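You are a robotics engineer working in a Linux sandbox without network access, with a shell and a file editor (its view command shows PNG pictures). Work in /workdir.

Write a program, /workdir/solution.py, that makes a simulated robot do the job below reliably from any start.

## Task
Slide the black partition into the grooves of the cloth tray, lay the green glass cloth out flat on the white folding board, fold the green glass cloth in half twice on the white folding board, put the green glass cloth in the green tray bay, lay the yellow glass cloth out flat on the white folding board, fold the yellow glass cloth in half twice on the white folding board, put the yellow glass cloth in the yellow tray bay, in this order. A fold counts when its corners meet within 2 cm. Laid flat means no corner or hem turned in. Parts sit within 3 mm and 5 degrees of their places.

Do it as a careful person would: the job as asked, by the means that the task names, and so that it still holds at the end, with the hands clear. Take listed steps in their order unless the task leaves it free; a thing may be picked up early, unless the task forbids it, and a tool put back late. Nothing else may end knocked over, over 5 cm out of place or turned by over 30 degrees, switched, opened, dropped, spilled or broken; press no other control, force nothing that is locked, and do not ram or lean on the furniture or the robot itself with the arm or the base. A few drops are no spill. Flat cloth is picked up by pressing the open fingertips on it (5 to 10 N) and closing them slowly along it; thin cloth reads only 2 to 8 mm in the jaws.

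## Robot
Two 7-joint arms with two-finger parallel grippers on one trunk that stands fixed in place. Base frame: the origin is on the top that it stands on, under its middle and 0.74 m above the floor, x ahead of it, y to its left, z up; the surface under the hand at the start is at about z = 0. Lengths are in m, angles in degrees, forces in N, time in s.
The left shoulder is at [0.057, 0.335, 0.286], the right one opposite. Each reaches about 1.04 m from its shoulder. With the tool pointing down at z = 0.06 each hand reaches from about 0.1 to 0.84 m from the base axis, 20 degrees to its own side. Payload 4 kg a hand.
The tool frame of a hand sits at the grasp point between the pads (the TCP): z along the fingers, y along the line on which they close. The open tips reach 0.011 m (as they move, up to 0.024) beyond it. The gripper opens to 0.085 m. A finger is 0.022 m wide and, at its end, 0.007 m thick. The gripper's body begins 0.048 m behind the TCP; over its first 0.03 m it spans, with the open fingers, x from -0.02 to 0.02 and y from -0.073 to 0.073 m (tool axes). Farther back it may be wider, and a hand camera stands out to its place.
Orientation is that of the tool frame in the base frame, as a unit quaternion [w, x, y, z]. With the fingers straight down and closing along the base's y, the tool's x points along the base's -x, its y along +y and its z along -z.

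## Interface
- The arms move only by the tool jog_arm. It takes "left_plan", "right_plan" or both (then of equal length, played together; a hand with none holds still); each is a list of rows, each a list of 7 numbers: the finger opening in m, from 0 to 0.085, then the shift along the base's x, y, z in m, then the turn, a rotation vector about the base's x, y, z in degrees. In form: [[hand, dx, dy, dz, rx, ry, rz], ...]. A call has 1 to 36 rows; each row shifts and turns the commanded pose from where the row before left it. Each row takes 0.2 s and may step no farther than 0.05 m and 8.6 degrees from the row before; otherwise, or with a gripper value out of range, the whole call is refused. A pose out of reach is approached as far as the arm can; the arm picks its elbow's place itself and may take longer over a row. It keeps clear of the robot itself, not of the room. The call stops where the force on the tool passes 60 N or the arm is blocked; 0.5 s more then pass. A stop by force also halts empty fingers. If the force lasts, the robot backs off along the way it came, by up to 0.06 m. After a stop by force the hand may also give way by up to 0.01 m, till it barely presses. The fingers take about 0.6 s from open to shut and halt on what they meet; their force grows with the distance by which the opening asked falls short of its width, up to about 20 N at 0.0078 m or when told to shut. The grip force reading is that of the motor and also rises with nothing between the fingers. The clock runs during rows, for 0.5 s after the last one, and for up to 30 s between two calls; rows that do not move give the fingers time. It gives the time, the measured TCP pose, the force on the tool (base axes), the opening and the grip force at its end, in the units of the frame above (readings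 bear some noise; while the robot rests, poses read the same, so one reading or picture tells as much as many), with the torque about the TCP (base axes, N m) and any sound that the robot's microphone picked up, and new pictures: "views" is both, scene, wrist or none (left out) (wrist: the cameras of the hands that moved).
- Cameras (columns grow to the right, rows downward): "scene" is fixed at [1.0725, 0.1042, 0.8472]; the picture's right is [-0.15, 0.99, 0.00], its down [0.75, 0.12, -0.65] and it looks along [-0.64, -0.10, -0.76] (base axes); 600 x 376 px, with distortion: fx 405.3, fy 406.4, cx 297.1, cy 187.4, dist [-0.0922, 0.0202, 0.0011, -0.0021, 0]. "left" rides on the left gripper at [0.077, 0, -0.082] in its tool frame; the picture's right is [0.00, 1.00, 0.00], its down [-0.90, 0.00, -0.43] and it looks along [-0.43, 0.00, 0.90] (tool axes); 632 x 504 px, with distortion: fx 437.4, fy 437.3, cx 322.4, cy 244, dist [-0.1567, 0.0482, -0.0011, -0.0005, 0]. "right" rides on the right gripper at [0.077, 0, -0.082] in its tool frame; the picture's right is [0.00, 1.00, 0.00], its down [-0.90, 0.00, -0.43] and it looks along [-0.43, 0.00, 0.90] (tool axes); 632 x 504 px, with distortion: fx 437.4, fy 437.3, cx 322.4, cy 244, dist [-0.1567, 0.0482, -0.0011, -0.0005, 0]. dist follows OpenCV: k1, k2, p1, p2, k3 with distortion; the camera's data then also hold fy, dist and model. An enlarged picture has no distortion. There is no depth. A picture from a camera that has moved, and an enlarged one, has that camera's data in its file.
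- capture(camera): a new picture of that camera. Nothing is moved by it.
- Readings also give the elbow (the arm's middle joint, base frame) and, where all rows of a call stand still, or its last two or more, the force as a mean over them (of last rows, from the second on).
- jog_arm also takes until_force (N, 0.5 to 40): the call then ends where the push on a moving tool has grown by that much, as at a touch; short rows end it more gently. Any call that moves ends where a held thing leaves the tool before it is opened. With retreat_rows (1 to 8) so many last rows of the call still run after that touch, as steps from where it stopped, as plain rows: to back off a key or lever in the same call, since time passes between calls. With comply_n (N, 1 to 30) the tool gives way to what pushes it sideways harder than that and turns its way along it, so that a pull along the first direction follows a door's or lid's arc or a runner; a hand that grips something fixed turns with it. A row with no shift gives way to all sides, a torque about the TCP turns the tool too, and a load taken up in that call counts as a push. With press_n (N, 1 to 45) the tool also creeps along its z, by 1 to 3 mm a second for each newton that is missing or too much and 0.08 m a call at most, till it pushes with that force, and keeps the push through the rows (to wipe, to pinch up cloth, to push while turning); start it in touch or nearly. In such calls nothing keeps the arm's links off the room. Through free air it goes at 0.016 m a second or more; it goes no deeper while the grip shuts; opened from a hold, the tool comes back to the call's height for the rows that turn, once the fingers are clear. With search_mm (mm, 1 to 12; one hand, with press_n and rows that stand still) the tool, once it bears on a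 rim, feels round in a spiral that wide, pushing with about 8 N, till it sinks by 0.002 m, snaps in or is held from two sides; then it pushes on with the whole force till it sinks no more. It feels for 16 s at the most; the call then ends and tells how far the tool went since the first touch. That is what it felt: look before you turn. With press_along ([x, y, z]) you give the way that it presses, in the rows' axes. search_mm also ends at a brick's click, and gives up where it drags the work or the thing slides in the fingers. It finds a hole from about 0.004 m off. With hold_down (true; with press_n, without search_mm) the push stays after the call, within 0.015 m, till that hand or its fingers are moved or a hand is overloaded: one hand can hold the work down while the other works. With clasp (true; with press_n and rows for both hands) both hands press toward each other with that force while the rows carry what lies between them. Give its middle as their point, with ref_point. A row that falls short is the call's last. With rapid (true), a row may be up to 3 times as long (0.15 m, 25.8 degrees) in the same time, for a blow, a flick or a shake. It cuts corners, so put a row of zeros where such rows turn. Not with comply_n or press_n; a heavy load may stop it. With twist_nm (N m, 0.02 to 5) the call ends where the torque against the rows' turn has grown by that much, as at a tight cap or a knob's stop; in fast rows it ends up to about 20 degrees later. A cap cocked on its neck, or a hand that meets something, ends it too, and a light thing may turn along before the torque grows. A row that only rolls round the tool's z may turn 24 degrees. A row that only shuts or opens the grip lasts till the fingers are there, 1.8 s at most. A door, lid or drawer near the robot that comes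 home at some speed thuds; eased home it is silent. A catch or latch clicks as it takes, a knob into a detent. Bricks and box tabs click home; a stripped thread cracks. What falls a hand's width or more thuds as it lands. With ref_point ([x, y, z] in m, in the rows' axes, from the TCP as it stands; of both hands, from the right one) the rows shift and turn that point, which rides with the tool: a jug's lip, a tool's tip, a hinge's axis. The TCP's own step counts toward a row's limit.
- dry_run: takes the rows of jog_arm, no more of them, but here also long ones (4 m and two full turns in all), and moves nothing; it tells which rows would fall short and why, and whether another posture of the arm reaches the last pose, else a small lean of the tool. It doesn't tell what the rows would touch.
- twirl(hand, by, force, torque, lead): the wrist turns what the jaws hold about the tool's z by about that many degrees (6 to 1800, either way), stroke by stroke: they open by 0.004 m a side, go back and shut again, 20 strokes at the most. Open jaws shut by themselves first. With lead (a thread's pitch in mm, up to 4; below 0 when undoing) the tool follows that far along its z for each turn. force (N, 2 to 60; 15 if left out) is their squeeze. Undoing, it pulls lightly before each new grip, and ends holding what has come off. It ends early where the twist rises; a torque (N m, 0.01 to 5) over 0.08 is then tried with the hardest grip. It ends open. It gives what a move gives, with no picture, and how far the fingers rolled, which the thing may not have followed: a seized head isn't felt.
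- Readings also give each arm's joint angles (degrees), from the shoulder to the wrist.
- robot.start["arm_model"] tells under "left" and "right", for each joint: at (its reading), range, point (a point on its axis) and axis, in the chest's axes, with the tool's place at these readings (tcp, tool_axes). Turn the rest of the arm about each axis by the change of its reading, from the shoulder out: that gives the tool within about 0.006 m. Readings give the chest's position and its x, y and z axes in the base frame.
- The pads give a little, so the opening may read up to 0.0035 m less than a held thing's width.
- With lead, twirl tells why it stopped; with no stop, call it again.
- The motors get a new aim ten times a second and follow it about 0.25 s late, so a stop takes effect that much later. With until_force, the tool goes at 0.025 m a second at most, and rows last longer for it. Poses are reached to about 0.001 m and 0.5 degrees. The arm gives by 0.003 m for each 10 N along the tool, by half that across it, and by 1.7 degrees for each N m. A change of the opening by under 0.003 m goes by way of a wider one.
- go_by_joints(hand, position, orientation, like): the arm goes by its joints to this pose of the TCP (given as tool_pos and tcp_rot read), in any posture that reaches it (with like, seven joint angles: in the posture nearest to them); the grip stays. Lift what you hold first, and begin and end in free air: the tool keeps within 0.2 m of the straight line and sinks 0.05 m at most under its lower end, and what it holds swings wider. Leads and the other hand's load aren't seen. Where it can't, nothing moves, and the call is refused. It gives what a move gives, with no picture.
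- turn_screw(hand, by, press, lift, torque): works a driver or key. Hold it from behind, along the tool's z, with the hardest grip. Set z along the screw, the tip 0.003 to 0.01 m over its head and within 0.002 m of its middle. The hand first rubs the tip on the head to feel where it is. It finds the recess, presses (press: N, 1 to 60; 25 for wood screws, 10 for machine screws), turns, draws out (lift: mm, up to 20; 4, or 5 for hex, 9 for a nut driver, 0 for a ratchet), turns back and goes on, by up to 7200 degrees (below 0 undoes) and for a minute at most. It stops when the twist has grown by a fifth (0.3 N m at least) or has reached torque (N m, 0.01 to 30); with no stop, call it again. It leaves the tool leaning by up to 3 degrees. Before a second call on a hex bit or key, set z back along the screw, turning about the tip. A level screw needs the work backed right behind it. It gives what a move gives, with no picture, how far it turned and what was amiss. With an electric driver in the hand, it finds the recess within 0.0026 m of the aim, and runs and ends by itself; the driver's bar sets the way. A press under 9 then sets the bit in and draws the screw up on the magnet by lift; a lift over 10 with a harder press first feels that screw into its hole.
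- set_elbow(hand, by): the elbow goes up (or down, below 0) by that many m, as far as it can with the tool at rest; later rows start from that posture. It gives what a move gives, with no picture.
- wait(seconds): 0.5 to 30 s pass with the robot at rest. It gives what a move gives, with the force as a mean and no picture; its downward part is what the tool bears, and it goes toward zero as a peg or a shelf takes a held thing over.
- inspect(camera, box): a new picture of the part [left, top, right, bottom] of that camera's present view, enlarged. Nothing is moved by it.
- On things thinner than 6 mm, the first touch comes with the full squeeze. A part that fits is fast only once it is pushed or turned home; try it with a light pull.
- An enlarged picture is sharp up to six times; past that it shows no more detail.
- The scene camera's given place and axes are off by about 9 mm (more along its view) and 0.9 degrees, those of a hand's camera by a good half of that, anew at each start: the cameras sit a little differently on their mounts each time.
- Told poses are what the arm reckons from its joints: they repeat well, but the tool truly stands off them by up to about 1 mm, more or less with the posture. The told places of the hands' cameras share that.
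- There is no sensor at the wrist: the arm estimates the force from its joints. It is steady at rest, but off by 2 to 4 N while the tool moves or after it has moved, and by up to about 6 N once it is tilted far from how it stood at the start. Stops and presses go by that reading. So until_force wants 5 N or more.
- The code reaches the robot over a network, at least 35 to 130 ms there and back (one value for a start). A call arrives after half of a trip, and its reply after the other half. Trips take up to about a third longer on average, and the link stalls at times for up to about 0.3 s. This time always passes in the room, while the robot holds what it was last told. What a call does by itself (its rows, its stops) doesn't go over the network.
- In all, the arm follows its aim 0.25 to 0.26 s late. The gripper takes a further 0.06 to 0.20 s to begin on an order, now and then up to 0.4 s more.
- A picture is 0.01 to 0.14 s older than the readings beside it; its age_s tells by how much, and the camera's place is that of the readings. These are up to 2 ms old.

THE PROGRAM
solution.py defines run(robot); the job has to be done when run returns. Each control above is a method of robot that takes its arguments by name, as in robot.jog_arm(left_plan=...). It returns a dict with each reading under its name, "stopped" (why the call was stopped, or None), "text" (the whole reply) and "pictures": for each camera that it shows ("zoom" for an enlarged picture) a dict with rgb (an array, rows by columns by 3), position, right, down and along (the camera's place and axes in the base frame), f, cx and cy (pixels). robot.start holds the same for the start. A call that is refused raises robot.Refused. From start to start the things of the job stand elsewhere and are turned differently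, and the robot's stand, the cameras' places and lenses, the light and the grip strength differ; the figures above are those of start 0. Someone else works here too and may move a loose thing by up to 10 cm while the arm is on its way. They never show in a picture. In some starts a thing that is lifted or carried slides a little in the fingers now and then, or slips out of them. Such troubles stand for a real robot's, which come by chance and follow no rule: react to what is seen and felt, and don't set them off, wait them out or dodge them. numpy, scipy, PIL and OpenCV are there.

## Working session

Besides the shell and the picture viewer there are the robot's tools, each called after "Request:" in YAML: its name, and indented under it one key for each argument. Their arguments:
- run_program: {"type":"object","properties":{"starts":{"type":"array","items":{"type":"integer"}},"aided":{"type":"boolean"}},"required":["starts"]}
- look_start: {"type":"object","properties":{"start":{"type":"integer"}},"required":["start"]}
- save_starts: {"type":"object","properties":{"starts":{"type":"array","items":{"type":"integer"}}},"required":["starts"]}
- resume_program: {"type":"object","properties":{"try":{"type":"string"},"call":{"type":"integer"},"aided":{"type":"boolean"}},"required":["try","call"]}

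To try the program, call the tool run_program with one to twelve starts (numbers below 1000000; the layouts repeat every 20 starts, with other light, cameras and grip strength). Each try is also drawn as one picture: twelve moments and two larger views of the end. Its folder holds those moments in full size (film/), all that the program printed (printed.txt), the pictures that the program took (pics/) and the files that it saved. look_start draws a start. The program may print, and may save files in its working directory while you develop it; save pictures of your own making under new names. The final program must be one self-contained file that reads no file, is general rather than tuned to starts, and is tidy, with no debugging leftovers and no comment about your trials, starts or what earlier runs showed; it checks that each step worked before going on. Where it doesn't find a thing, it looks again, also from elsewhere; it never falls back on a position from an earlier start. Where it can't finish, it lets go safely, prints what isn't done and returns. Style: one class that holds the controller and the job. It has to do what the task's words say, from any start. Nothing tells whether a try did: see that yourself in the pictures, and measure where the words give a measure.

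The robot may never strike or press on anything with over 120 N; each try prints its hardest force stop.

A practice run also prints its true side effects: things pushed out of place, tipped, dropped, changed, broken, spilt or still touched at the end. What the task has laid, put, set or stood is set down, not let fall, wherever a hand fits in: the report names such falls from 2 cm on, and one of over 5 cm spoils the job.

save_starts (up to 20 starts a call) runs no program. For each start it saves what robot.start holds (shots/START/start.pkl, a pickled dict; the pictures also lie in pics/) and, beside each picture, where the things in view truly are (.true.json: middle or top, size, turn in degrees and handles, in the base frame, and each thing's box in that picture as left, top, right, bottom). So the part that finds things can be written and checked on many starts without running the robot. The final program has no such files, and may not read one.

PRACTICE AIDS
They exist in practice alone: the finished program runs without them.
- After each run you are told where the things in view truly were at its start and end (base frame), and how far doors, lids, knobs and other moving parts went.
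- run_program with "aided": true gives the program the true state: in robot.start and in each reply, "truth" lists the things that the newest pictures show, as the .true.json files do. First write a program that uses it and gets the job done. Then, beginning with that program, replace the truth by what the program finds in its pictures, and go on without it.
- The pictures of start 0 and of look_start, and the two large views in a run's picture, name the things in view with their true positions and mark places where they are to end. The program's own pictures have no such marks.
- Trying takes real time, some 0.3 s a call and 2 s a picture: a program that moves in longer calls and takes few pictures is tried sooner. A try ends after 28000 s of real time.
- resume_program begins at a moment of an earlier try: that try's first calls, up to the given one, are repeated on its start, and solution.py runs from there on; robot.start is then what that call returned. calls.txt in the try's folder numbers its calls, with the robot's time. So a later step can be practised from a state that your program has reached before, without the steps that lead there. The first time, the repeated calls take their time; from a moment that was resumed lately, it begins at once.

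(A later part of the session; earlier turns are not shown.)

```bash
cd /workdir/dev; cat p2_see.py
```

```text
    # ---------------------------------------------------------------- pictures

    @staticmethod
    def axes(pic):
        return np.stack([pic["right"], pic["down"], pic["along"]], 1)

    @classmethod
    def remounted(cls, pic, error):
        """The picture with its told place and axes corrected by the error of the camera's mount."""
        u, _, v = np.linalg.svd(pic["told"][1])
        axes = u @ v @ Rotation.from_rotvec(error[3:]).as_matrix()
        return dict(pic, position=pic["told"][0] + u @ v @ error[:3], right=axes[:, 0], down=axes[:, 1], along=axes[:, 2])

    def calibrated(self, pic, camera):
        pic = {"fy": pic["f"], "dist": np.zeros(5), **pic, "camera": camera, "told": (pic["position"], self.axes(pic)),
               "opening": self.now.get(camera + "_opening")}
        return self.remounted(pic, self.mount[camera])

    def picture(self, camera):
        return self.calibrated(self.robot.capture(camera=camera)["pictures"][camera], camera)

    def close_up(self, frame, size):
        """An enlarged picture, by the scene camera, of a level rectangle."""
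        whole = self.calibrated(self.robot.start["pictures"]["scene"], "scene")
        pixels = np.clip(self.project(whole, self.rectangle(frame, size, 0.0)), 0, whole["rgb"].shape[1::-1])
        box = [int(v) for v in (*pixels.min(0), *pixels.max(0))]
        return self.calibrated(self.robot.inspect(camera="scene", box=box)["pictures"]["zoom"], "scene")

    def view_pose(self, hand, target, height, yaw, slant=15.0):
        """Where the hand has to be for its camera, at this height, to see the target slanting down."""
        camera = np.append(target[:2] - self.way(yaw) * height * np.tan(np.radians(slant)), height)
        upright = self.pose((0, 0, 0), yaw)
        return self.in_reach(hand, self.pose(camera - self.attitude(upright).apply(CAMERA), yaw))

    def view(self, hand, target, height, yaw, slant=15.0):
        self.grip[hand] = OPEN
        self.travel({hand: self.view_pose(hand, target, height, yaw, slant)}, rest=2)
        return self.picture(hand)

    def survey(self):
        """Pictures of the table: by the scene camera, then by the hands' cameras from several places."""
        self.park()
        yield self.picture("scene")
        for hand, spots in (("left", ((0.5, 0.15), (0.5, 0.42), (0.3, 0.2))), ("right", ((0.5, -0.2), (0.3, -0.2)))):
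            for spot in spots:
                yield self.view(hand, np.array(spot), 0.44, SIDE[hand] * 90)

    def search(self, finder, name):
        for pic in self.survey():
            found = finder(pic)
            if found is not None:
                return found
        raise RuntimeError("the %s was not found" % name)

    @classmethod
    def project(cls, pic, points):
        local = (np.asarray(points, float) - pic["position"]) @ cls.axes(pic)
        x, y = np.moveaxis(local[..., :2] / np.maximum(local[..., 2:], 1e-6), -1, 0)
        k1, k2, p1, p2, k3 = pic["dist"]
        r2 = np.minimum(x * x + y * y, 2.0)
        gain = 1 + r2 * (k1 + r2 * (k2 + r2 * k3))
        u = x * gain + 2 * p1 * x * y + p2 * (r2 + 2 * x * x)
        v = y * gain + p1 * (r2 + 2 * y * y) + 2 * p2 * x * y
        return np.stack([pic["cx"] + pic["f"] * u, pic["cy"] + pic["fy"] * v], -1).astype(np.float32)

    @staticmethod
    def unhidden(pic, pixels):
        """Which pixels lie in the picture and are not covered by the camera's own fingers."""
        u, v = pixels[..., 0], pixels[..., 1]
        rows, columns = pic["rgb"].shape[:2]
        inside = (u > 2) & (u < columns - 3) & (v > 2) & (v < rows - 3)
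        if pic["camera"] == "scene":
            return inside
        beyond_tips = v < pic["cy"] + (0.12 if pic["opening"] > 0.08 else 0.03) * pic["f"]
        return inside & (beyond_tips | (np.abs(u - pic["cx"]) < (3.9 * pic["opening"] - 0.06) * pic["f"]))

    @classmethod
    def top_view(cls, pic, box, z, cell):
        """The picture as a map of the level z (rows along x, columns along y), and which cells it shows."""
        x, y = np.meshgrid(np.arange(box[0], box[1], cell), np.arange(box[2], box[3], cell), indexing="ij")
        pixels = cls.project(pic, np.stack([x, y, np.full_like(x, z)], -1))
        return cv2.remap(pic["rgb"], pixels, None, cv2.INTER_LINEAR).astype(np.float32), cls.unhidden(pic, pixels)

    @staticmethod
    def coloured(image, colour):
        """Mask of the green or the yellow parts of an image."""
        red, green, blue = np.moveaxis(np.log(cv2.GaussianBlur(image, (0, 0), 0.8) + 8), -1, 0)
        tint = green - (red + blue) / 2
        if colour == "green":
            return (tint > 0.11) & (green > red + 0.07) & (green > blue - 0.03) & (green > 3.6)
        return (tint > 0.14) & (red > blue + 0.55) & (red > green - 0.03) & (red > 3.9)

    @classmethod
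    def rectangles(cls, mask, box, cell, clean):
        """For each patch of a map: its frame (y along the longer side), length, width and how well it fills them."""
        mask = cv2.morphologyEx(mask.astype(np.uint8), cv2.MORPH_OPEN, np.ones((int(clean / cell) | 1,) * 2))
        for contour in cv2.findContours(mask, cv2.RETR_EXTERNAL, cv2.CHAIN_APPROX_SIMPLE)[0]:
            corners = cv2.boxPoints(cv2.minAreaRect(contour))[:, ::-1] * cell + [box[0], box[2]]
            short, long = sorted((corners[1] - corners[0], corners[2] - corners[1]), key=np.linalg.norm)
            length, width = np.linalg.norm(long), np.linalg.norm(short)
            frame = np.array([*corners.mean(0), cls.wrap(cls.heading(long) - 90, 180)])
            yield frame, length, width, cv2.contourArea(contour) * cell ** 2 / max(length * width, 1e-9)

    def spot_board(self, pic):
        image, shown = self.top_view(pic, TABLE, BOARD[2], 0.004)
        white = image.min(2) * shown
        for share in (0.7, 0.8, 0.6):
            for frame, length, width, fill in self.rectangles(white > share * np.percentile(white, 96), TABLE, 0.004, 0.06):
                if 0.32 < width and length < 0.39 and fill > 0.85:
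                    return np.array([*frame[:2], self.wrap(frame[2], 90)])
        return None

    def spot_tray(self, pic):
        """The tray's frame; its x points to the green bay."""
        image, shown = self.top_view(pic, TABLE, TRAY_FLOOR, 0.003)
        labels = [[frame for frame, length, width, fill in self.rectangles(self.coloured(image, c) & shown, TABLE, 0.003, 0.009)
                   if 0.1 < width and length < 0.19 and fill > 0.82] for c in ("green", "yellow")]
        for green in labels[0]:
            for yellow in labels[1]:
                apart = green[:2] - yellow[:2]
                if abs(np.linalg.norm(apart) - 2 * BAY_OFFSET) < 0.03:
                    return np.array([*(green[:2] + yellow[:2]) / 2, self.heading(apart)])
        return None

    def dark_patches(self, pic, z):
        """Frames of the dark grey patches of the partition's size that the left hand reaches, the likeliest first."""
        image, shown = self.top_view(pic, TABLE, z, 0.002)
        red, green, blue = np.moveaxis(image + 1, -1, 0)
        table = shown & (blue > 1.2 * red)
        if not table.any():
            return []
        grey = shown & (blue / red < 0.89 * np.median((blue / red)[table])) & (blue > 0.6 * green)
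        found = []
        for darkness in (0.55, 0.85):
            dark = cv2.morphologyEx(np.uint8(grey & (blue < darkness * np.median(blue[table]))), cv2.MORPH_CLOSE, np.ones((3, 3)))
            for frame, length, width, fill in self.rectangles(dark, TABLE, 0.002, 0.006):
                known = any(np.linalg.norm(frame[:2] - other[:2]) < 0.015 for _, other in found)
                if 0.16 < length < 0.27 and width < 0.11 and fill > 0.5 and frame[0] > 0.15 and frame[1] > -0.15 and not known:
                    found.append((abs(length - PARTITION[1]) + 0.3 * abs(width - PARTITION[2]) - 0.05 * fill, frame))
        return [frame for _, frame in sorted(found, key=lambda patch: patch[0])]

    # ---------------------------------------------------------------- fitting outlines

    @staticmethod
    def contrast(pic, kind):
        """An image in which a thing of this kind is brighter than what surrounds it."""
        red, green, blue = np.moveaxis(pic["rgb"].astype(np.float32), -1, 0)
        return {"white": red, "label": green - np.minimum(red, blue), "black": -100 * np.log(blue + 30)}[kind]

    @classmethod
    def outer_edges(cls, pic, frame, size, kind):
        """The outline of a box on the table; each edge is (one end, other end, way out, kind of contrast)."""
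        edges = []
        for k in range(4):
            out = np.append(cls.way(frame[2] + 90 * k), 0)
            top, foot = cls.rectangle(frame, size, size[2]), cls.rectangle(frame, size, 0.0)
            corners = foot if size[2] > 0.01 and (pic["position"] - top[k]) @ out > 0 else top
            edges.append((corners[k], corners[(k + 1) % 4], out, kind))
        return edges

    @classmethod
    def label_edges(cls, pic, tray, size=LABEL):
        return [edge for side in (1, -1) for edge in
                cls.outer_edges(pic, (*cls.at(tray, side * BAY_OFFSET, 0), tray[2]), (*size, TRAY_FLOOR), "label")]

    @classmethod
    def edge_rays(cls, pic, edge, span):
        """Rays (in the camera's axes) to where the picture shows this edge, at most span from where it should be."""
        a, b, out, kind = edge
        spots = a + np.linspace(0.06, 0.94, 25)[:, None] * (b - a)
        offsets = np.arange(-span, span + 1e-9, 0.00025)
        pixels = cls.project(pic, spots[:, None] + offsets[:, None] * out)
        profile = cv2.remap(cls.contrast(pic, kind), pixels, None, cv2.INTER_LINEAR)
        slope = -4 * np.gradient(cv2.GaussianBlur(profile, (0, 0), 2.5, sigmaY=0.01), axis=1)
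        shown = cls.unhidden(pic, pixels)
        peak, row = (slope * shown).argmax(1), np.arange(len(spots))
        k = np.clip(peak, 4, len(offsets) - 5)
        good = (k == peak) & (slope[row, k] > 5) & shown[row, k - 4] & shown[row, k + 4]
        before, top, after = (slope[row, k + d] for d in (-1, 0, 1))
        found = offsets[k] + 0.000125 * (before - after) / np.minimum(before - 2 * top + after, -1e-9)
        return ((spots + found[:, None] * out)[good] - pic["position"]) @ cls.axes(pic)

    @classmethod
    def fit(cls, model, guess, spread, spans):
        """Fits numbers so that the edges lie on the pictures; model(numbers) lists (picture, edges).

        Gives the numbers and the share of the expected edge points that agree with them."""
        numbers = guess = np.array(guess, float)

        def misses(x):
            rows = []
            for (pic, edges), found in zip(model(x), rays):
                for (a, b, _, _), ray in zip(edges, found):
                    normal = cls.unit(np.cross(a - pic["position"], b - a))
                    rows.append(ray @ cls.axes(pic).T @ normal / 0.0004)
            return np.concatenate(rows + [2 * (x - guess) / spread])

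        for span in spans:
            rays = [[cls.edge_rays(pic, edge, span) for edge in edges] for pic, edges in model(numbers)]
            result = least_squares(misses, numbers, x_scale=spread, loss="cauchy" if span < 0.01 else "soft_l1", max_nfev=25)
            numbers = result.x
        expected = sum(cls.unhidden(pic, cls.project(pic, a + np.linspace(0.06, 0.94, 25)[:, None] * (b - a))).sum()
                       for pic, edges in model(numbers) for a, b, _, _ in edges)
        return numbers, np.sum(np.abs(result.fun[:-len(guess)]) < 3) / max(expected, 20)

    def fit_tray(self, pic, guess):
        """The tray's frame, if the picture shows it near this guess."""
        frame, share = self.fit(lambda x: [(pic, self.label_edges(pic, x) + self.outer_edges(pic, x, TRAY, "white"))],
                                guess, np.array([0.05, 0.05, 10]), (0.012, 0.005, 0.002))
        return frame if share > 0.35 else None

    def follow_tray(self):
        """Checks with the scene camera that the tray is where it was measured, and finds it anew if it is not."""
        frame = self.fit_tray(self.close_up(self.tray, (0.5, 0.3)), self.tray)
        if frame is None:
            guess = self.spot_tray(self.picture("scene"))
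            if guess is None and any(self.load.values()):
                return
            guess = self.search(self.spot_tray, "cloth tray") if guess is None else guess
            frame = self.fit_tray(self.close_up(guess, (0.5, 0.3)), guess)
            frame = guess if frame is None else frame
        if np.linalg.norm(frame[:2] - self.tray[:2]) > 0.004 or abs(frame[2] - self.tray[2]) > 1.5:
            self.tray = frame

    def table_edge(self, pic):
        """The board's x at which the table ends; None where the picture shows no end within reach."""
        xs = np.arange(BOARD[0] / 2 + 0.012, BOARD[0] / 2 + 0.12, 0.001)
        pixels = self.project(pic, [[self.at(self.board, x, y, 0.0) for x in xs] for y in np.linspace(-0.14, 0.14, 29)])
        strip = np.log(cv2.remap(pic["rgb"], pixels, None, cv2.INTER_LINEAR) + 8.0)
        hue = np.ma.median(np.ma.array(strip[..., 2] - strip[..., 0], mask=~self.unhidden(pic, pixels)), axis=0)
        change = np.ma.filled(np.abs(hue[6:] - hue[:-6]), 0)
        return xs[change.argmax() + 3] if change.max() > 0.2 else None

    def calibrate(self):
        """Finds the board, the tray and the table's far edge, and from several views the errors of the camera mounts."""
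        board, tray = self.search(self.spot_board, "folding board"), self.search(self.spot_tray, "cloth tray")
        of_board = [self.view(hand, self.at(board, x, SIDE[hand] * y), height, SIDE[hand] * yaw) for hand in ("right", "left")
                    for x, y, height, yaw in ((-0.02, 0.1, 0.4, 90), (-0.04, -0.02, 0.36, 10), (-0.07, 0.16, 0.27, 10),
                                              (-0.12, 0.13, 0.26, 180), (-0.12, -0.05, 0.3, 180))]
        of_tray = [self.view("left", self.at(tray, x, y), height, yaw, 13)
                   for x, y, height, yaw in ((0.06, 0.04, 0.3, 180), (-0.04, -0.04, 0.3, 180), (0, 0.02, 0.4, 90))]

        def by_hands(x):
            seen = [self.remounted(p, x[:6] if p["camera"] == "left" else x[6:12]) for p in of_board + of_tray]
            return ([(p, self.outer_edges(p, x[12:15], (*x[18:20], BOARD[2]), "white")) for p in seen[:len(of_board)]]
                    + [(p, self.label_edges(p, x[15:18], x[20:22])) for p in seen[len(of_board):]])

        def by_scene(x):
            p = self.remounted(overview, x)
            return [(p, self.outer_edges(p, self.board, BOARD, "white") + self.label_edges(p, self.tray)
                     + self.outer_edges(p, self.tray, TRAY, "white"))]

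        guess = [*np.zeros(12), *self.refine(board, of_board[:1], self.spot_board),
                 *self.refine(tray, of_tray[-1:], self.spot_tray), *BOARD[:2], *LABEL]
        spread = np.array(([0.004] * 3 + [0.008] * 3) * 2 + [0.05, 0.05, 10] * 2 + [0.003] * 4)
        x, share = self.fit(by_hands, guess, spread, (0.02, 0.01, 0.004, 0.002))
        if share < 0.5:
            return False
        self.mount["left"], self.mount["right"], self.board, self.tray = x[:6], x[6:12], x[12:15], x[15:18]
        ends = [x for x in (self.table_edge(self.remounted(p, self.mount[p["camera"]])) for p in of_board) if x is not None]
        self.edge = np.median(ends) if len(ends) > 1 else None
        self.park()
        overview = self.close_up((*(self.board[:2] * 0.62 + self.tray[:2] * 0.38), self.board[2]), (0.46, 0.7))
        spotted = self.spot_board(self.remounted(overview, np.zeros(6)))
        shift = np.zeros(2) if spotted is None else self.board[:2] - spotted[:2]
        guess = np.append(np.append(shift, 0) @ overview["told"][1], np.zeros(3))
        self.mount["scene"], share = self.fit(by_scene, guess, np.full(6, 0.02), (0.012, 0.006, 0.003))
        return share > 0.35

    @staticmethod
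    def refine(frame, pictures, finder):
        return next((found for found in map(finder, pictures) if found is not None), frame)
```

```bash
cd /workdir/dev; cat p3_part.py
```

```text
    # ---------------------------------------------------------------- the partition

    @classmethod
    def plate_edges(cls, pic, centre, turn):
        """The partition's outline as this picture shows it; turn gives its axes (thickness, length, height)."""
        normal, along, up = turn.as_matrix().T
        facing = np.sign((pic["position"] - centre) @ normal) * normal * PARTITION[0] / 2
        edges = []
        for out, reach, run in ((up, 2, along), (-up, 2, along), (along, 1, up), (-along, 1, up)):
            middle = centre + out * PARTITION[reach] / 2
            middle = middle - facing * np.sign((pic["position"] - middle) @ out)
            half = run * PARTITION[3 - reach] / 2
            edges.append((middle - half, middle + half, out, "black"))
        return edges

    def fit_plate(self, pictures, frame, z, standing):
        """The partition near this frame and height: its frame, how far it is tilted from lying flat, and how well it fits."""
        def model(x):
            turn = Rotation.from_euler("yxz", [x[4], x[5], x[2]], degrees=True)
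            return [(pic, self.plate_edges(pic, x[[0, 1, 3]], turn)) for pic in pictures]

        spread = np.array([0.03, 0.03, 10, *((1e-5, 1e-3, 1e-3) if standing else (0.01, 20, 5))])
        x, share = self.fit(model, [*frame, z, 0 if standing else 90, 0], spread, (0.02, 0.008, 0.003))
        return SimpleNamespace(frame=x[:3], tilt=np.hypot(x[4] - 90, x[5]), standing=standing, share=share)

    def face_views(self, frame):
        """Two pictures of the partition's face."""
        yaw = min(self.yaws("left", frame[2]), key=lambda y: abs(y - 170))
        return [self.view("left", self.at(frame, 0, y), 0.26, yaw, slant) for y, slant in ((0.03, 28), (-0.03, 20))]

    def measure_plate(self, guess):
        """The partition, standing or lying, if closer views show it near this frame."""
        views, plates = self.face_views(guess), []
        for z, standing in ((PARTITION[2] / 2 + min(self.walls_round(guess), TRAY_FLOOR), True), (0.008, False)):
            near = [frame for pic in views for frame in self.dark_patches(pic, z) if np.linalg.norm(frame[:2] - guess[:2]) < 0.06]
            plates.append(self.fit_plate(views, (near + [guess])[0], z, standing))
        best = max(plates, key=lambda plate: plate.share + 0.1 * plate.standing)
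        return best if best.share > (0.6 if best.standing else 0.85) or self.in_grooves(best) else None

    def find_partition(self):
        """Looks for the partition at the board's near edge, then all over the table."""
        def finder(pic):
            return next(filter(None, map(self.measure_plate, self.dark_patches(pic, PARTITION[2] / 3)[:2])), None)

        return finder(self.view("left", self.at(self.board, -BOARD[0] / 2, 0), 0.38, 180, 17)) or self.search(finder, "partition")

    def still_stands(self, pic, frame):
        """Whether the picture shows the partition's top edge where it was measured."""
        across = np.linspace(-0.004, 0.004, 17)
        strip = [[self.at(frame, x, y, PARTITION[2]) for x in across] for y in np.linspace(-0.05, 0.05, 60)]
        profile = np.median(cv2.remap(pic["rgb"].astype(np.float32), self.project(pic, strip), None, cv2.INTER_LINEAR), axis=0)
        return np.abs(profile[3:] - profile[:-3]).sum(1).max() > 14

    def walls_round(self, frame):
        """The height of the tray's walls if this place lies within them."""
        return TRAY[2] if np.all(np.abs(self.within(self.tray, frame)) < np.array(TRAY[:2]) / 2) else 0.0

    def close_on_plate(self, centre):
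        """Shuts the left hand on the partition's top edge and notes how it sits in the tool frame."""
        self.set_grip(["left"], 0.0, 4)
        tool = self.where("left")
        self.load["left"] = SimpleNamespace(cloth=False, centre=self.attitude(tool).inv().apply(centre - tool[:3]) * [1, 0, 1],
                                            turn=FINGERS_DOWN.inv() * Rotation.from_euler("z", -90, degrees=True))
        return self.holds("left")

    def take_standing(self, frame):
        """Draws the standing partition up out of its stand."""
        yaw = min(self.yaws("left", frame[2] + 90), key=lambda y: abs(y - 90))
        self.grip["left"] = 0.05
        return (self.travel({"left": self.pose(self.at(frame, 0.03, 0, 0.12), yaw)}, rest=2)
                and self.still_stands(self.picture("left"), frame)
                and self.move({"left": [self.pose(self.at(frame, 0, 0, 0.092), yaw)]}, rest=1)
                and self.move({"left": [self.pose(self.at(frame, 0, 0, 0.053), yaw)]}, until_force=8)
                and self.close_on_plate(self.at(frame, 0, 0, PARTITION[2] / 2))
                and self.lift(["left"], 0.032 + self.walls_round(frame), step=0.012))

    def take_lying(self, plate):
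        """Picks the lying partition up by its long edges and hands it to the left hand; a tilted one is first laid flat."""
        yaw = min(self.yaws("right", plate.frame[2] + 90), key=lambda y: abs(y + 90))
        place, self.grip["right"] = plate.frame[:2] - 0.06 * self.way(yaw), 0.074
        if not self.travel({"right": self.by_tips("right", np.append(place, 0.04 + self.walls_round(plate.frame)), yaw)}):
            return False
        self.lift(["right"], -self.tips("right")[2] - 0.005, step=0.005, until_force=6)
        self.lift(["right"], 0.0035 - GIVE * min(self.force("right")[2], 0))
        self.set_grip(["right"], 0.0, 3)
        self.load["right"] = SimpleNamespace(cloth=False)
        if not (0.04 < self.now["right_opening"] < 0.064 and self.lift(["right"], 0.025 + self.walls_round(plate.frame), step=0.012)):
            return False
        if plate.tilt > 8 or self.now["right_opening"] < 0.055:
            self.move({"right": [self.pose(self.at(self.board, 0, 0.06, self.where("right")[2]), self.board[2] - 90)]}, step=0.03)
            return False
        centre, sideways = self.at(self.board, 0, 0, 0.065), self.way(self.board[2] + 90)
        giving, taking = self.pose(centre, self.board[2], 45 * sideways), self.pose(centre, self.board[2] + 180, -45 * sideways)
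        giving[:3] -= self.attitude(giving).apply([-0.06, 0, self.tip_length(PARTITION[2]) - PARTITION[0] / 2])
        self.grip["left"] = 0.04
        if not (self.move({"right": [giving]}, step=0.03) and self.travel({"left": self.backed(taking, 0.075)})
                and self.holds("right") and self.move({"left": [self.backed(taking, 0.023)]}, until_force=10)
                and self.close_on_plate(centre)):
            return False
        self.set_grip(["right"], OPEN)
        self.load["right"] = None
        self.move({"right": [self.backed(giving, 0.06)]}, step=0.02)
        self.park()
        return self.move({"left": [self.pose(centre + 0.025 * UP, self.board[2] + 180)]}, step=0.02)

    def backed(self, pose, by):
        """This pose, drawn back along the fingers."""
        return pose - np.append(by * self.attitude(pose).apply(UP), np.zeros(3))

    def check_hold(self):
        """Shows the held partition to the right camera and notes how it sits in the fingers now."""
        hold = self.load["left"]
        if not self.move({"left": [self.pose(self.at(self.board, 0.0, 0.03, 0.095), self.board[2] + 90)]}, step=0.035):
            return False
        tool, attitude = self.where("left"), self.attitude(self.where("left"))
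        centre, turn = tool[:3] + attitude.apply(hold.centre), attitude * hold.turn
        self.grip["right"] = OPEN
        watch = self.pose((0, 0, 0), self.board[2] - 5, 28 * self.way(self.board[2]))
        watch[:3] = self.at(self.board, -0.26, 0.0, 0.25) - self.attitude(watch).apply(CAMERA)
        self.travel({"right": watch}, rest=2)
        pic = self.picture("right")
        self.park()

        def slid(x):
            along, up = turn.apply([0, 1, 0]), attitude.apply(-UP)
            return centre + x[0] * along + x[1] * up, turn * Rotation.from_euler("x", x[2], degrees=True)

        x, share = self.fit(lambda x: [(pic, self.plate_edges(pic, *slid(x)))], np.zeros(3),
                            np.array([0.02, 0.02, 15]), (0.02, 0.008, 0.003))
        if share > 0.4 and (np.hypot(*x[:2]) > 0.002 or abs(x[2]) > 1):
            hold.centre, hold.turn = attitude.inv().apply(slid(x)[0] - tool[:3]), attitude.inv() * slid(x)[1]
        return self.holds("left")

    def over_grooves(self, bottom, shift=0.0):
        """The pose of the left hand that holds the partition in line with the grooves, its lower edge at this height."""
        frame, hold = np.array([*self.tray[:2], self.wrap(self.tray[2], 180)]), self.load["left"]
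        attitude = Rotation.from_euler("z", frame[2], degrees=True) * hold.turn.inv()
        return self.as_pose(self.at(frame, 0, shift, bottom + PARTITION[2] / 2) - attitude.apply(hold.centre), attitude, 90)

    def slide_in(self, shift):
        """Lowers the held partition into the grooves; tells whether it went home."""
        self.follow_tray()
        self.lift(["left"], 0.02)
        if not self.move({"left": [self.over_grooves(TRAY[2] + 0.015)]}, step=0.035, rest=2):
            return False
        tray = self.fit_tray(self.picture("left"), self.tray)
        if tray is None or not self.holds("left"):
            return False
        if np.linalg.norm(tray[:2] - self.tray[:2]) > 0.0015 or abs(tray[2] - self.tray[2]) > 0.6:
            self.tray = tray
        self.move({"left": [self.over_grooves(TRAY[2] + 0.004, shift)]}, step=0.02, rest=1)
        self.move({"left": [self.over_grooves(TRAY_FLOOR - 0.003, shift)]}, step=0.005, until_force=10)
        short = self.where("left")[2] - self.over_grooves(TRAY_FLOOR)[2]
        if short > 0.008 and self.holds("left"):
            self.lift(["left"], TRAY[2] + 0.02 - short, step=0.015)
        return short <= 0.008

    def in_grooves(self, plate):
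        return (plate.standing and plate.share > 0.3 and np.linalg.norm(plate.frame[:2] - self.tray[:2]) < 0.004
                and abs(self.wrap(plate.frame[2] - self.tray[2], 180)) < 3)

    def sits_in_grooves(self):
        return self.in_grooves(self.fit_plate(self.face_views(self.tray), self.tray, TRAY_FLOOR + PARTITION[2] / 2, True))

    def fit_partition(self):
        """One go at bringing the partition from wherever it is into the grooves; tells whether it is seen sitting there."""
        plate = self.find_partition()
        if self.in_grooves(plate):
            return True
        if plate.standing and not self.walls_round(plate.frame):
            self.stand = plate.frame
        if not (self.take_standing(plate.frame) if plate.standing else self.take_lying(plate)):
            return False
        for shift in (0.0, 0.0015, -0.0015, 0.0):
            if not self.check_hold():
                break
            if self.slide_in(shift):
                self.let_go(["left"], 0.03)
                if self.sits_in_grooves():
                    return True
                self.park()
                self.follow_tray()
                return self.sits_in_grooves()
        return False

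    def set_plate_down(self, hand):
        """Lowers the partition, if this hand still has it, onto the board and lets go."""
        if self.holds(hand):
            here = self.where(hand)
            self.move({hand: [self.pose(self.at(self.board, 0, 0.03, max(here[2], 0.06)), here[3])]}, step=0.03)
            self.lift([hand], -self.where(hand)[2], step=0.005, until_force=6)
            self.lift([hand], 0.001)
        self.let_go([hand], min(self.now[hand + "_opening"] + 0.025, OPEN))
```

```bash
cd /workdir/dev; cat p4_clothsee.py p5_clothmove.py
```

```text
    # ---------------------------------------------------------------- seeing a cloth

    def surface(self, xy):
        """Height of the board or the table at this place."""
        return BOARD[2] if np.all(np.abs(self.within(self.board, xy)) < np.array(BOARD[:2]) / 2) else 0.0

    @staticmethod
    def filled(polygon, box, cell, shape):
        """The cells of a map that this polygon covers."""
        return cv2.fillPoly(np.zeros(shape, np.uint8), [np.int32(np.round((np.array(polygon) - [box[0], box[2]])[:, ::-1] / cell))], 1) > 0

    def cloth_map(self, pic, colour, box, z, cell):
        """Maps of where the picture shows this cloth, and of where it could show it; the tray is left out."""
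        image, shown = self.top_view(pic, box, z, cell)
        shown &= ~self.filled(self.rectangle(self.tray, TRAY), box, cell, shown.shape)
        return self.coloured(image, colour) & shown, shown

    def outline(self, pic, colour, z=BOARD[2] + 0.0015):
        """The cloth's outline, counterclockwise with a point every millimetre; None where it is not seen."""
        cell = 0.001
        mask = self.cloth_map(pic, colour, TABLE, z, cell)[0].astype(np.uint8)
        mask = cv2.morphologyEx(mask, cv2.MORPH_OPEN, cv2.getStructuringElement(cv2.MORPH_CROSS, (3, 3)))
        contour = max(cv2.findContours(mask, cv2.RETR_EXTERNAL, cv2.CHAIN_APPROX_NONE)[0], key=cv2.contourArea, default=None)
        if contour is None or cv2.contourArea(contour) * cell ** 2 < 0.003:
            return None
        ring = gaussian_filter1d(contour[:, 0, ::-1] * cell + [TABLE[0], TABLE[2]], 1.0, axis=0, mode="wrap")
        ring = ring if cv2.contourArea(ring.astype(np.float32), True) > 0 else ring[::-1]
        ring = np.vstack([ring, ring[:1]])
        run = np.append(0, np.cumsum(np.linalg.norm(np.diff(ring, axis=0), axis=1)))
        return np.stack([np.interp(np.arange(0, run[-1], 0.001), run, c) for c in ring.T], 1)

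    @staticmethod
    def cross(a, b):
        return a[..., 0] * b[..., 1] - a[..., 1] * b[..., 0]

    @classmethod
    def straight_run(cls, points, slack):
        """How many of these points keep near a straight line."""
        for count in range(12, len(points), 3):
            if np.abs(cls.cross(points[:count] - points[0], cls.unit(points[count] - points[0]))).max() > slack + 0.02 * count / 1000:
                return count - 3
        return len(points)

    @classmethod
    def corners(cls, ring):
        """The outline's corners: tip, the way in, both legs (ways and straight lengths), angle and bluntness."""
        ahead, behind = np.roll(ring, -12, 0) - ring, np.roll(ring, 12, 0) - ring
        angles = np.degrees(np.arctan2(cls.cross(ahead, behind), np.sum(ahead * behind, 1))) % 360
        found = []
        for k in np.flatnonzero((angles < 140) & (angles == minimum_filter1d(angles, 21, mode="wrap"))):
            sides = [ring[(k + sense * np.arange(3, min(320, len(ring) // 2))) % len(ring)] for sense in (1, -1)]
            lengths = np.array([cls.straight_run(side, 0.0015) for side in sides])
            ends = [side[:min(length, 30)] for side, length in zip(sides, lengths)]
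            legs = np.array([cls.unit(end[len(end) // 2:].mean(0) - end[:len(end) // 2].mean(0)) for end in ends])
            if cls.cross(*legs) < 0.2:
                continue
            tip = ends[0].mean(0) + legs[0] * cls.cross(ends[1].mean(0) - ends[0].mean(0), legs[1]) / cls.cross(*legs)
            found.append(SimpleNamespace(tip=tip, inward=cls.unit(legs.sum(0)), legs=legs, lengths=(lengths + 3) / 1000, index=k,
                                         angle=np.degrees(np.arccos(legs[0] @ legs[1])), blunt=np.linalg.norm(ring - tip, axis=1).min()))
        for corner in found:
            corner.merit = (np.exp(-((corner.angle - 88) / 20) ** 2) * np.exp(-(max(corner.blunt - 0.002, 0) / 0.002) ** 2)
                            * np.sqrt(min(corner.lengths.min(), 0.06) / 0.06))
        return sorted(found, key=lambda corner: -corner.merit)

    @classmethod
    def quad(cls, ring):
        """For a four-sided outline: where its sides meet (counterclockwise), and how far the cloth falls short of each place."""
        box = cv2.boxPoints(cv2.minAreaRect(ring.astype(np.float32)))
        tips = []
        for k in np.sort([np.linalg.norm(ring - corner, axis=1).argmin() for corner in box]):
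            sides = [ring[(k + sense * np.arange(18, 60)) % len(ring)] for sense in (1, -1)]
            legs = [cls.unit(side[21:].mean(0) - side[:21].mean(0)) for side in sides]
            tips.append(sides[0].mean(0) + legs[0] * cls.cross(sides[1].mean(0) - sides[0].mean(0), legs[1]) / max(cls.cross(*legs), 0.5))
        return np.array(tips), np.array([np.linalg.norm(ring - tip, axis=1).min() for tip in tips])

    @staticmethod
    def cover(ring):
        """The share of a whole cloth's area that lies within this outline."""
        return cv2.contourArea(ring.astype(np.float32)) / CLOTH ** 2

    def in_view(self, pic, points, margin=0.006):
        """Which of these places the picture shows together with their surroundings."""
        around = np.asarray(points)[:, None] + margin * np.array([[1, 0], [0, 1], [-1, 0], [0, -1]])
        return self.unhidden(pic, self.project(pic, np.concatenate([around, np.full_like(around[..., :1], BOARD[2])], -1))).all(1)

    def sight(self, pic, colour, centre):
        """What a picture shows of the cloth near this place: its outline, its corners, and whether that is all of it."""
        ring = self.outline(pic, colour, self.surface(centre) + 0.0015)
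        if ring is None:
            return None
        return SimpleNamespace(colour=colour, ring=ring, centre=(ring.min(0) + ring.max(0)) / 2, cover=self.cover(ring),
                               corners=[c for c in self.corners(ring) if self.in_view(pic, [c.tip], 0.012)[0]],
                               whole=self.in_view(pic, ring).all())

    def find_cloth(self, colour):
        """Looks at the whole cloth with a hand's camera."""
        ring, seen = self.outline(self.picture("scene"), colour), None
        for _ in range(4):
            if ring is None:
                ring = self.search(lambda pic: self.outline(pic, colour), colour + " cloth")
            near = (ring.min(0) + ring.max(0)) / 2
            if seen is None and np.abs(self.within(self.board, near)).max() < 0.1:
                near = self.board[:2]
            on_board = self.within(self.board, near)[1] > -BOARD[1] / 2
            hand, height, slant = ("left", 0.5, 21) if on_board else ("right", 0.38, 17)
            seen = self.sight(self.view(hand, near, height, SIDE[hand] * 5, slant), colour, near)
            if seen and seen.whole:
                break
            ring = seen.ring if seen else None
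        if seen is None:
            raise RuntimeError("the %s cloth was not found" % colour)
        return seen

    def overlook(self, colour):
        """Looks at the cloth on the board with the scene camera, while a hand may be holding it."""
        self.park()
        return self.sight(self.close_up(self.board, (0.42, 0.46)), colour, self.board[:2])

    def agreement(self, hand, place, seen):
        """The share of the surroundings of this place that the hand's camera shows as they were seen before."""
        box = (place[0] - 0.06, place[0] + 0.06, place[1] - 0.06, place[1] + 0.06)
        mask, shown = self.cloth_map(self.picture(hand), seen.colour, box, self.surface(place) + 0.0015, 0.002)
        expected = self.filled(seen.ring, box, 0.002, mask.shape) & shown
        return (mask & expected).sum() / max((mask | expected).sum(), 1)

    def lopsidedness(self, hand, colour, inward):
        """By how much the cloth reaches farther to one side of the ridge that this hand holds than to the other."""
        tips, pic = self.tips(hand)[:2], self.picture(hand)
        out = np.arange(-0.15, 0.1505, 0.001)
        lines = tips + np.linspace(0.012, 0.028, 9)[:, None, None] * inward + out[:, None] * self.way(self.heading(inward) + 90)
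        pixels = self.project(pic, np.concatenate([lines, np.full_like(lines[..., :1], BOARD[2] + 0.002)], -1))
        on_cloth = out[self.coloured(cv2.remap(pic["rgb"], pixels, None, cv2.INTER_LINEAR).astype(np.float32), colour).mean(0) > 0.5]
        return abs(on_cloth.min() + on_cloth.max()) if len(on_cloth) else CLOTH

    # ---------------------------------------------------------------- handling a cloth

    def spot(self, hand, place, way, stay=True, then=0.0):
        """A place at which a hand closes along this way, with a yaw that leaves room for a turn by so much.

        With stay, the finger to which the way points stays where it lands and the other comes to it."""
        options = self.wrap(self.heading(way) - 90, 180) + 180 * np.arange(-2, 3)
        yaw = min(options, key=lambda option: max(abs(SIDE[hand] * y - 145) for y in (option, option + then)))
        return SimpleNamespace(place=place, yaw=yaw, stay=self.unit(way) * stay)

    def has_room(self, hand, spot, opening=BITE):
        """Whether the hand reaches this spot and its fingers, so far open, come down clear of the tray and the stand."""
        pose = self.by_tips(hand, np.append(spot.place, 0.005), spot.yaw, way=self.way(spot.yaw))
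        span = spot.place + np.linspace(-1, 1, 7)[:, None] * (opening / 2 + 0.015) * self.way(spot.yaw + 90)
        gaps = [(np.abs(self.within(frame, span)) - np.array(size[:2]) / 2).max(1).min()
                for frame, size in ((self.tray, TRAY), (self.stand, STAND)) if frame is not None]
        return np.hypot(*pose[4:]) < 28 and min(gaps) > 0.016 and spot.place[0] > 0.17 and SIDE[hand] * spot.place[1] > -0.22

    def splay(self, places):
        """For hands at these places, the leans that keep their wrists and cameras apart."""
        middle = np.mean(list(places.values()), 0)
        return {h: self.unit(middle - place) * np.clip(320 * (0.1 - np.linalg.norm(middle - place)), 0, 16) for h, place in places.items()}

    def touching(self, spots):
        """The poses in which the fingertips nearly touch at these spots."""
        leans = self.splay({h: spot.place for h, spot in spots.items()})
        if len(spots) == 2 and spots["left"].place[1] - spots["right"].place[1] < 0.1:
            near = min(spots, key=lambda h: spots[h].place[0])
            way = self.way(spots[near].yaw)
            leans[near] = max(np.linalg.norm(leans[near]), 12) * way * np.sign(way @ (spots[near].place - self.shoulder[near][:2]))
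        return {h: self.by_tips(h, np.append(spot.place, self.surface(spot.place) + 0.004), spot.yaw, leans[h], self.way(spot.yaw))
                for h, spot in spots.items()}

    def land(self, spots, opening, seen):
        """Brings the fingertips down to their spots, unless the cloth turns out not to lie as it was seen."""
        self.grip.update({h: opening for h in spots})
        down = self.touching(spots)
        return (self.travel({h: pose + [0, 0, 0.055, 0, 0, 0] for h, pose in down.items()}, height=0.1, rest=2)
                and all(self.agreement(h, spot.place, seen) > 0.5 for h, spot in spots.items())
                and (self.move({h: [pose] for h, pose in down.items()}, step=0.025) or not self.now["stopped"]))

    def press(self, drifts, openings, force=6.0, turn=0.0):
        """Presses the fingertips down, then takes the jaws through these openings while each hand drifts and turns so far."""
        rows = len(openings)
        self.jog({h: [[self.grip[h]] + [0] * 6] * 4 + [[width, *np.divide(drift, rows), 0, 0, 0, turn / rows] for width in openings]
                  for h, drift in drifts.items()}, press_n=force)
        for h in drifts:
            self.grip[h], self.pressed[h] = openings[-1], force

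    def pinch(self, spots, seen, opening=BITE):
        """Pinches cloth up: gathers it to a ridge while pressing, eases off, and shuts on the ridge."""
        if not (all(self.has_room(h, spot, opening) for h, spot in spots.items()) and self.land(spots, opening, seen)):
            return False
        gathered = 0.016
        self.press({h: spot.stay * (opening - gathered) / 2 for h, spot in spots.items()}, [(opening + gathered) / 2, gathered])
        self.lift(spots, 0.0016)
        self.set_grip(spots, 0.0, 1)
        for h, spot in spots.items():
            self.load[h] = SimpleNamespace(cloth=True, opening=opening, stay=spot.stay @ self.way(spot.yaw + 90))
        self.lift(spots, 0.02, step=0.01)
        return all(self.holds(h) for h in spots)

    def inward(self, hand):
        """The way from a pinching hand to the finger that stayed; nothing if both moved."""
        return self.load[hand].stay * self.way(self.where(hand)[3] + 90)

    def put_down(self, hands=HANDS):
        """Sets pinched cloth down and opens the fingers while they press, which draws the ridge flat again.

        The fingers come down slanting inward, so that the loose tip is wiped outward and not under."""
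        hands = [h for h in hands if self.load[h]]
        if not hands:
            return
        if max(self.tips(h)[2] for h in hands) > 0.06:
            if not any(self.holds(h) for h in hands):
                return self.let_go(hands, 0.03)
            self.carry([self.together(hands, self.at(self.board, -0.05, 0), 0.035)], step=0.025)
        inward = {h: self.inward(h) for h in hands}
        spots = {h: SimpleNamespace(place=self.tips(h)[:2] + self.sweep * inward[h], yaw=self.where(h)[3]) for h in hands}
        self.move({h: [pose] for h, pose in self.touching(spots).items()}, step=0.012)
        opening = max(self.load[h].opening for h in hands) + 0.004
        self.press({h: -inward[h] * (opening / 2 + self.sweep + self.overdraw) for h in hands}, np.linspace(0, opening, 5)[1:])
        self.load.update({h: None for h in hands})
        self.lift(hands, 0.06)

    def together(self, hands, middle, z, turn=0.0, tilt=(0.0, 0.0), wider=0.0):
        """Poses that take the hands as one: the middle of their fingertips to this place, turned about it and tilted."""
        centre = np.mean([self.tips(h)[:2] for h in hands], 0)
        arms = {h: self.tips(h)[:2] - centre for h in hands}
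        places = {h: middle + self.way(self.heading(arm) + turn) * (np.linalg.norm(arm) + wider / 2) for h, arm in arms.items()}
        leans = self.splay(places)
        return {h: self.by_tips(h, np.append(places[h], z), self.where(h)[3] + turn, leans[h] + tilt) for h in hands}

    def carry(self, stations, **options):
        """Takes the hands through these stations; tells whether they still hold the cloth."""
        self.move({h: [station[h] for station in stations] for h in stations[0]}, **options)
        return all(self.holds(h) for h in stations[0])

    def hang(self, hands, place, z, turn=0.0):
        """Lifts the cloth off and brings it over this place."""
        start = np.mean([self.tips(h)[:2] for h in hands], 0)
        return self.carry([self.together(hands, start + (place - start) * gone, z * high, turn * gone)
                           for gone, high in ((0.1, 0.5), (0.3, 0.9), (0.65, 1), (1, 1))], step=0.035, rest=1)

    def drape(self, hands, end, z, tilt=0.0):
        """Trails the hanging cloth down until the fingertips are at this place and height."""
        start = np.mean([self.tips(h) for h in hands], 0)
        back = self.unit(start[:2] - end)
        return self.carry([self.together(hands, start[:2] + (end - start[:2]) * gone, z + (start[2] - z) * high, 0, back * tilt * gone)
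                           for gone, high in ((0.27, 0.8), (0.55, 0.54), (0.82, 0.23), (1, 0))], step=0.025)

    def draw_over_edge(self, hands, length, end, z, tilt=0.0):
        """Lets the end of the hanging cloth down past the table's far edge and draws the cloth back over it.

        The edge wipes the trailing corners straight. The fingertips end at this (x, y) of the board."""
        if self.edge is None:
            return self.drape(hands, self.at(self.board, *end), z, tilt)
        start = self.within(self.board, np.mean([self.tips(h) for h in hands], 0))
        beyond = self.edge + 0.025 + 0.12 * length
        path = [(beyond, length + 0.03), (beyond, 0.6 * length), (self.edge - 0.25 * length, 0.4 * length),
                (self.edge - 0.7 * length, max(0.22 * length, z)), (end[0], z)]
        return self.carry([self.together(hands, self.at(self.board, x, np.interp(x, (end[0], beyond), (end[1], start[1]))), height,
                                         tilt=tilt * self.way(self.board[2])) for x, height in path], step=0.028)
```

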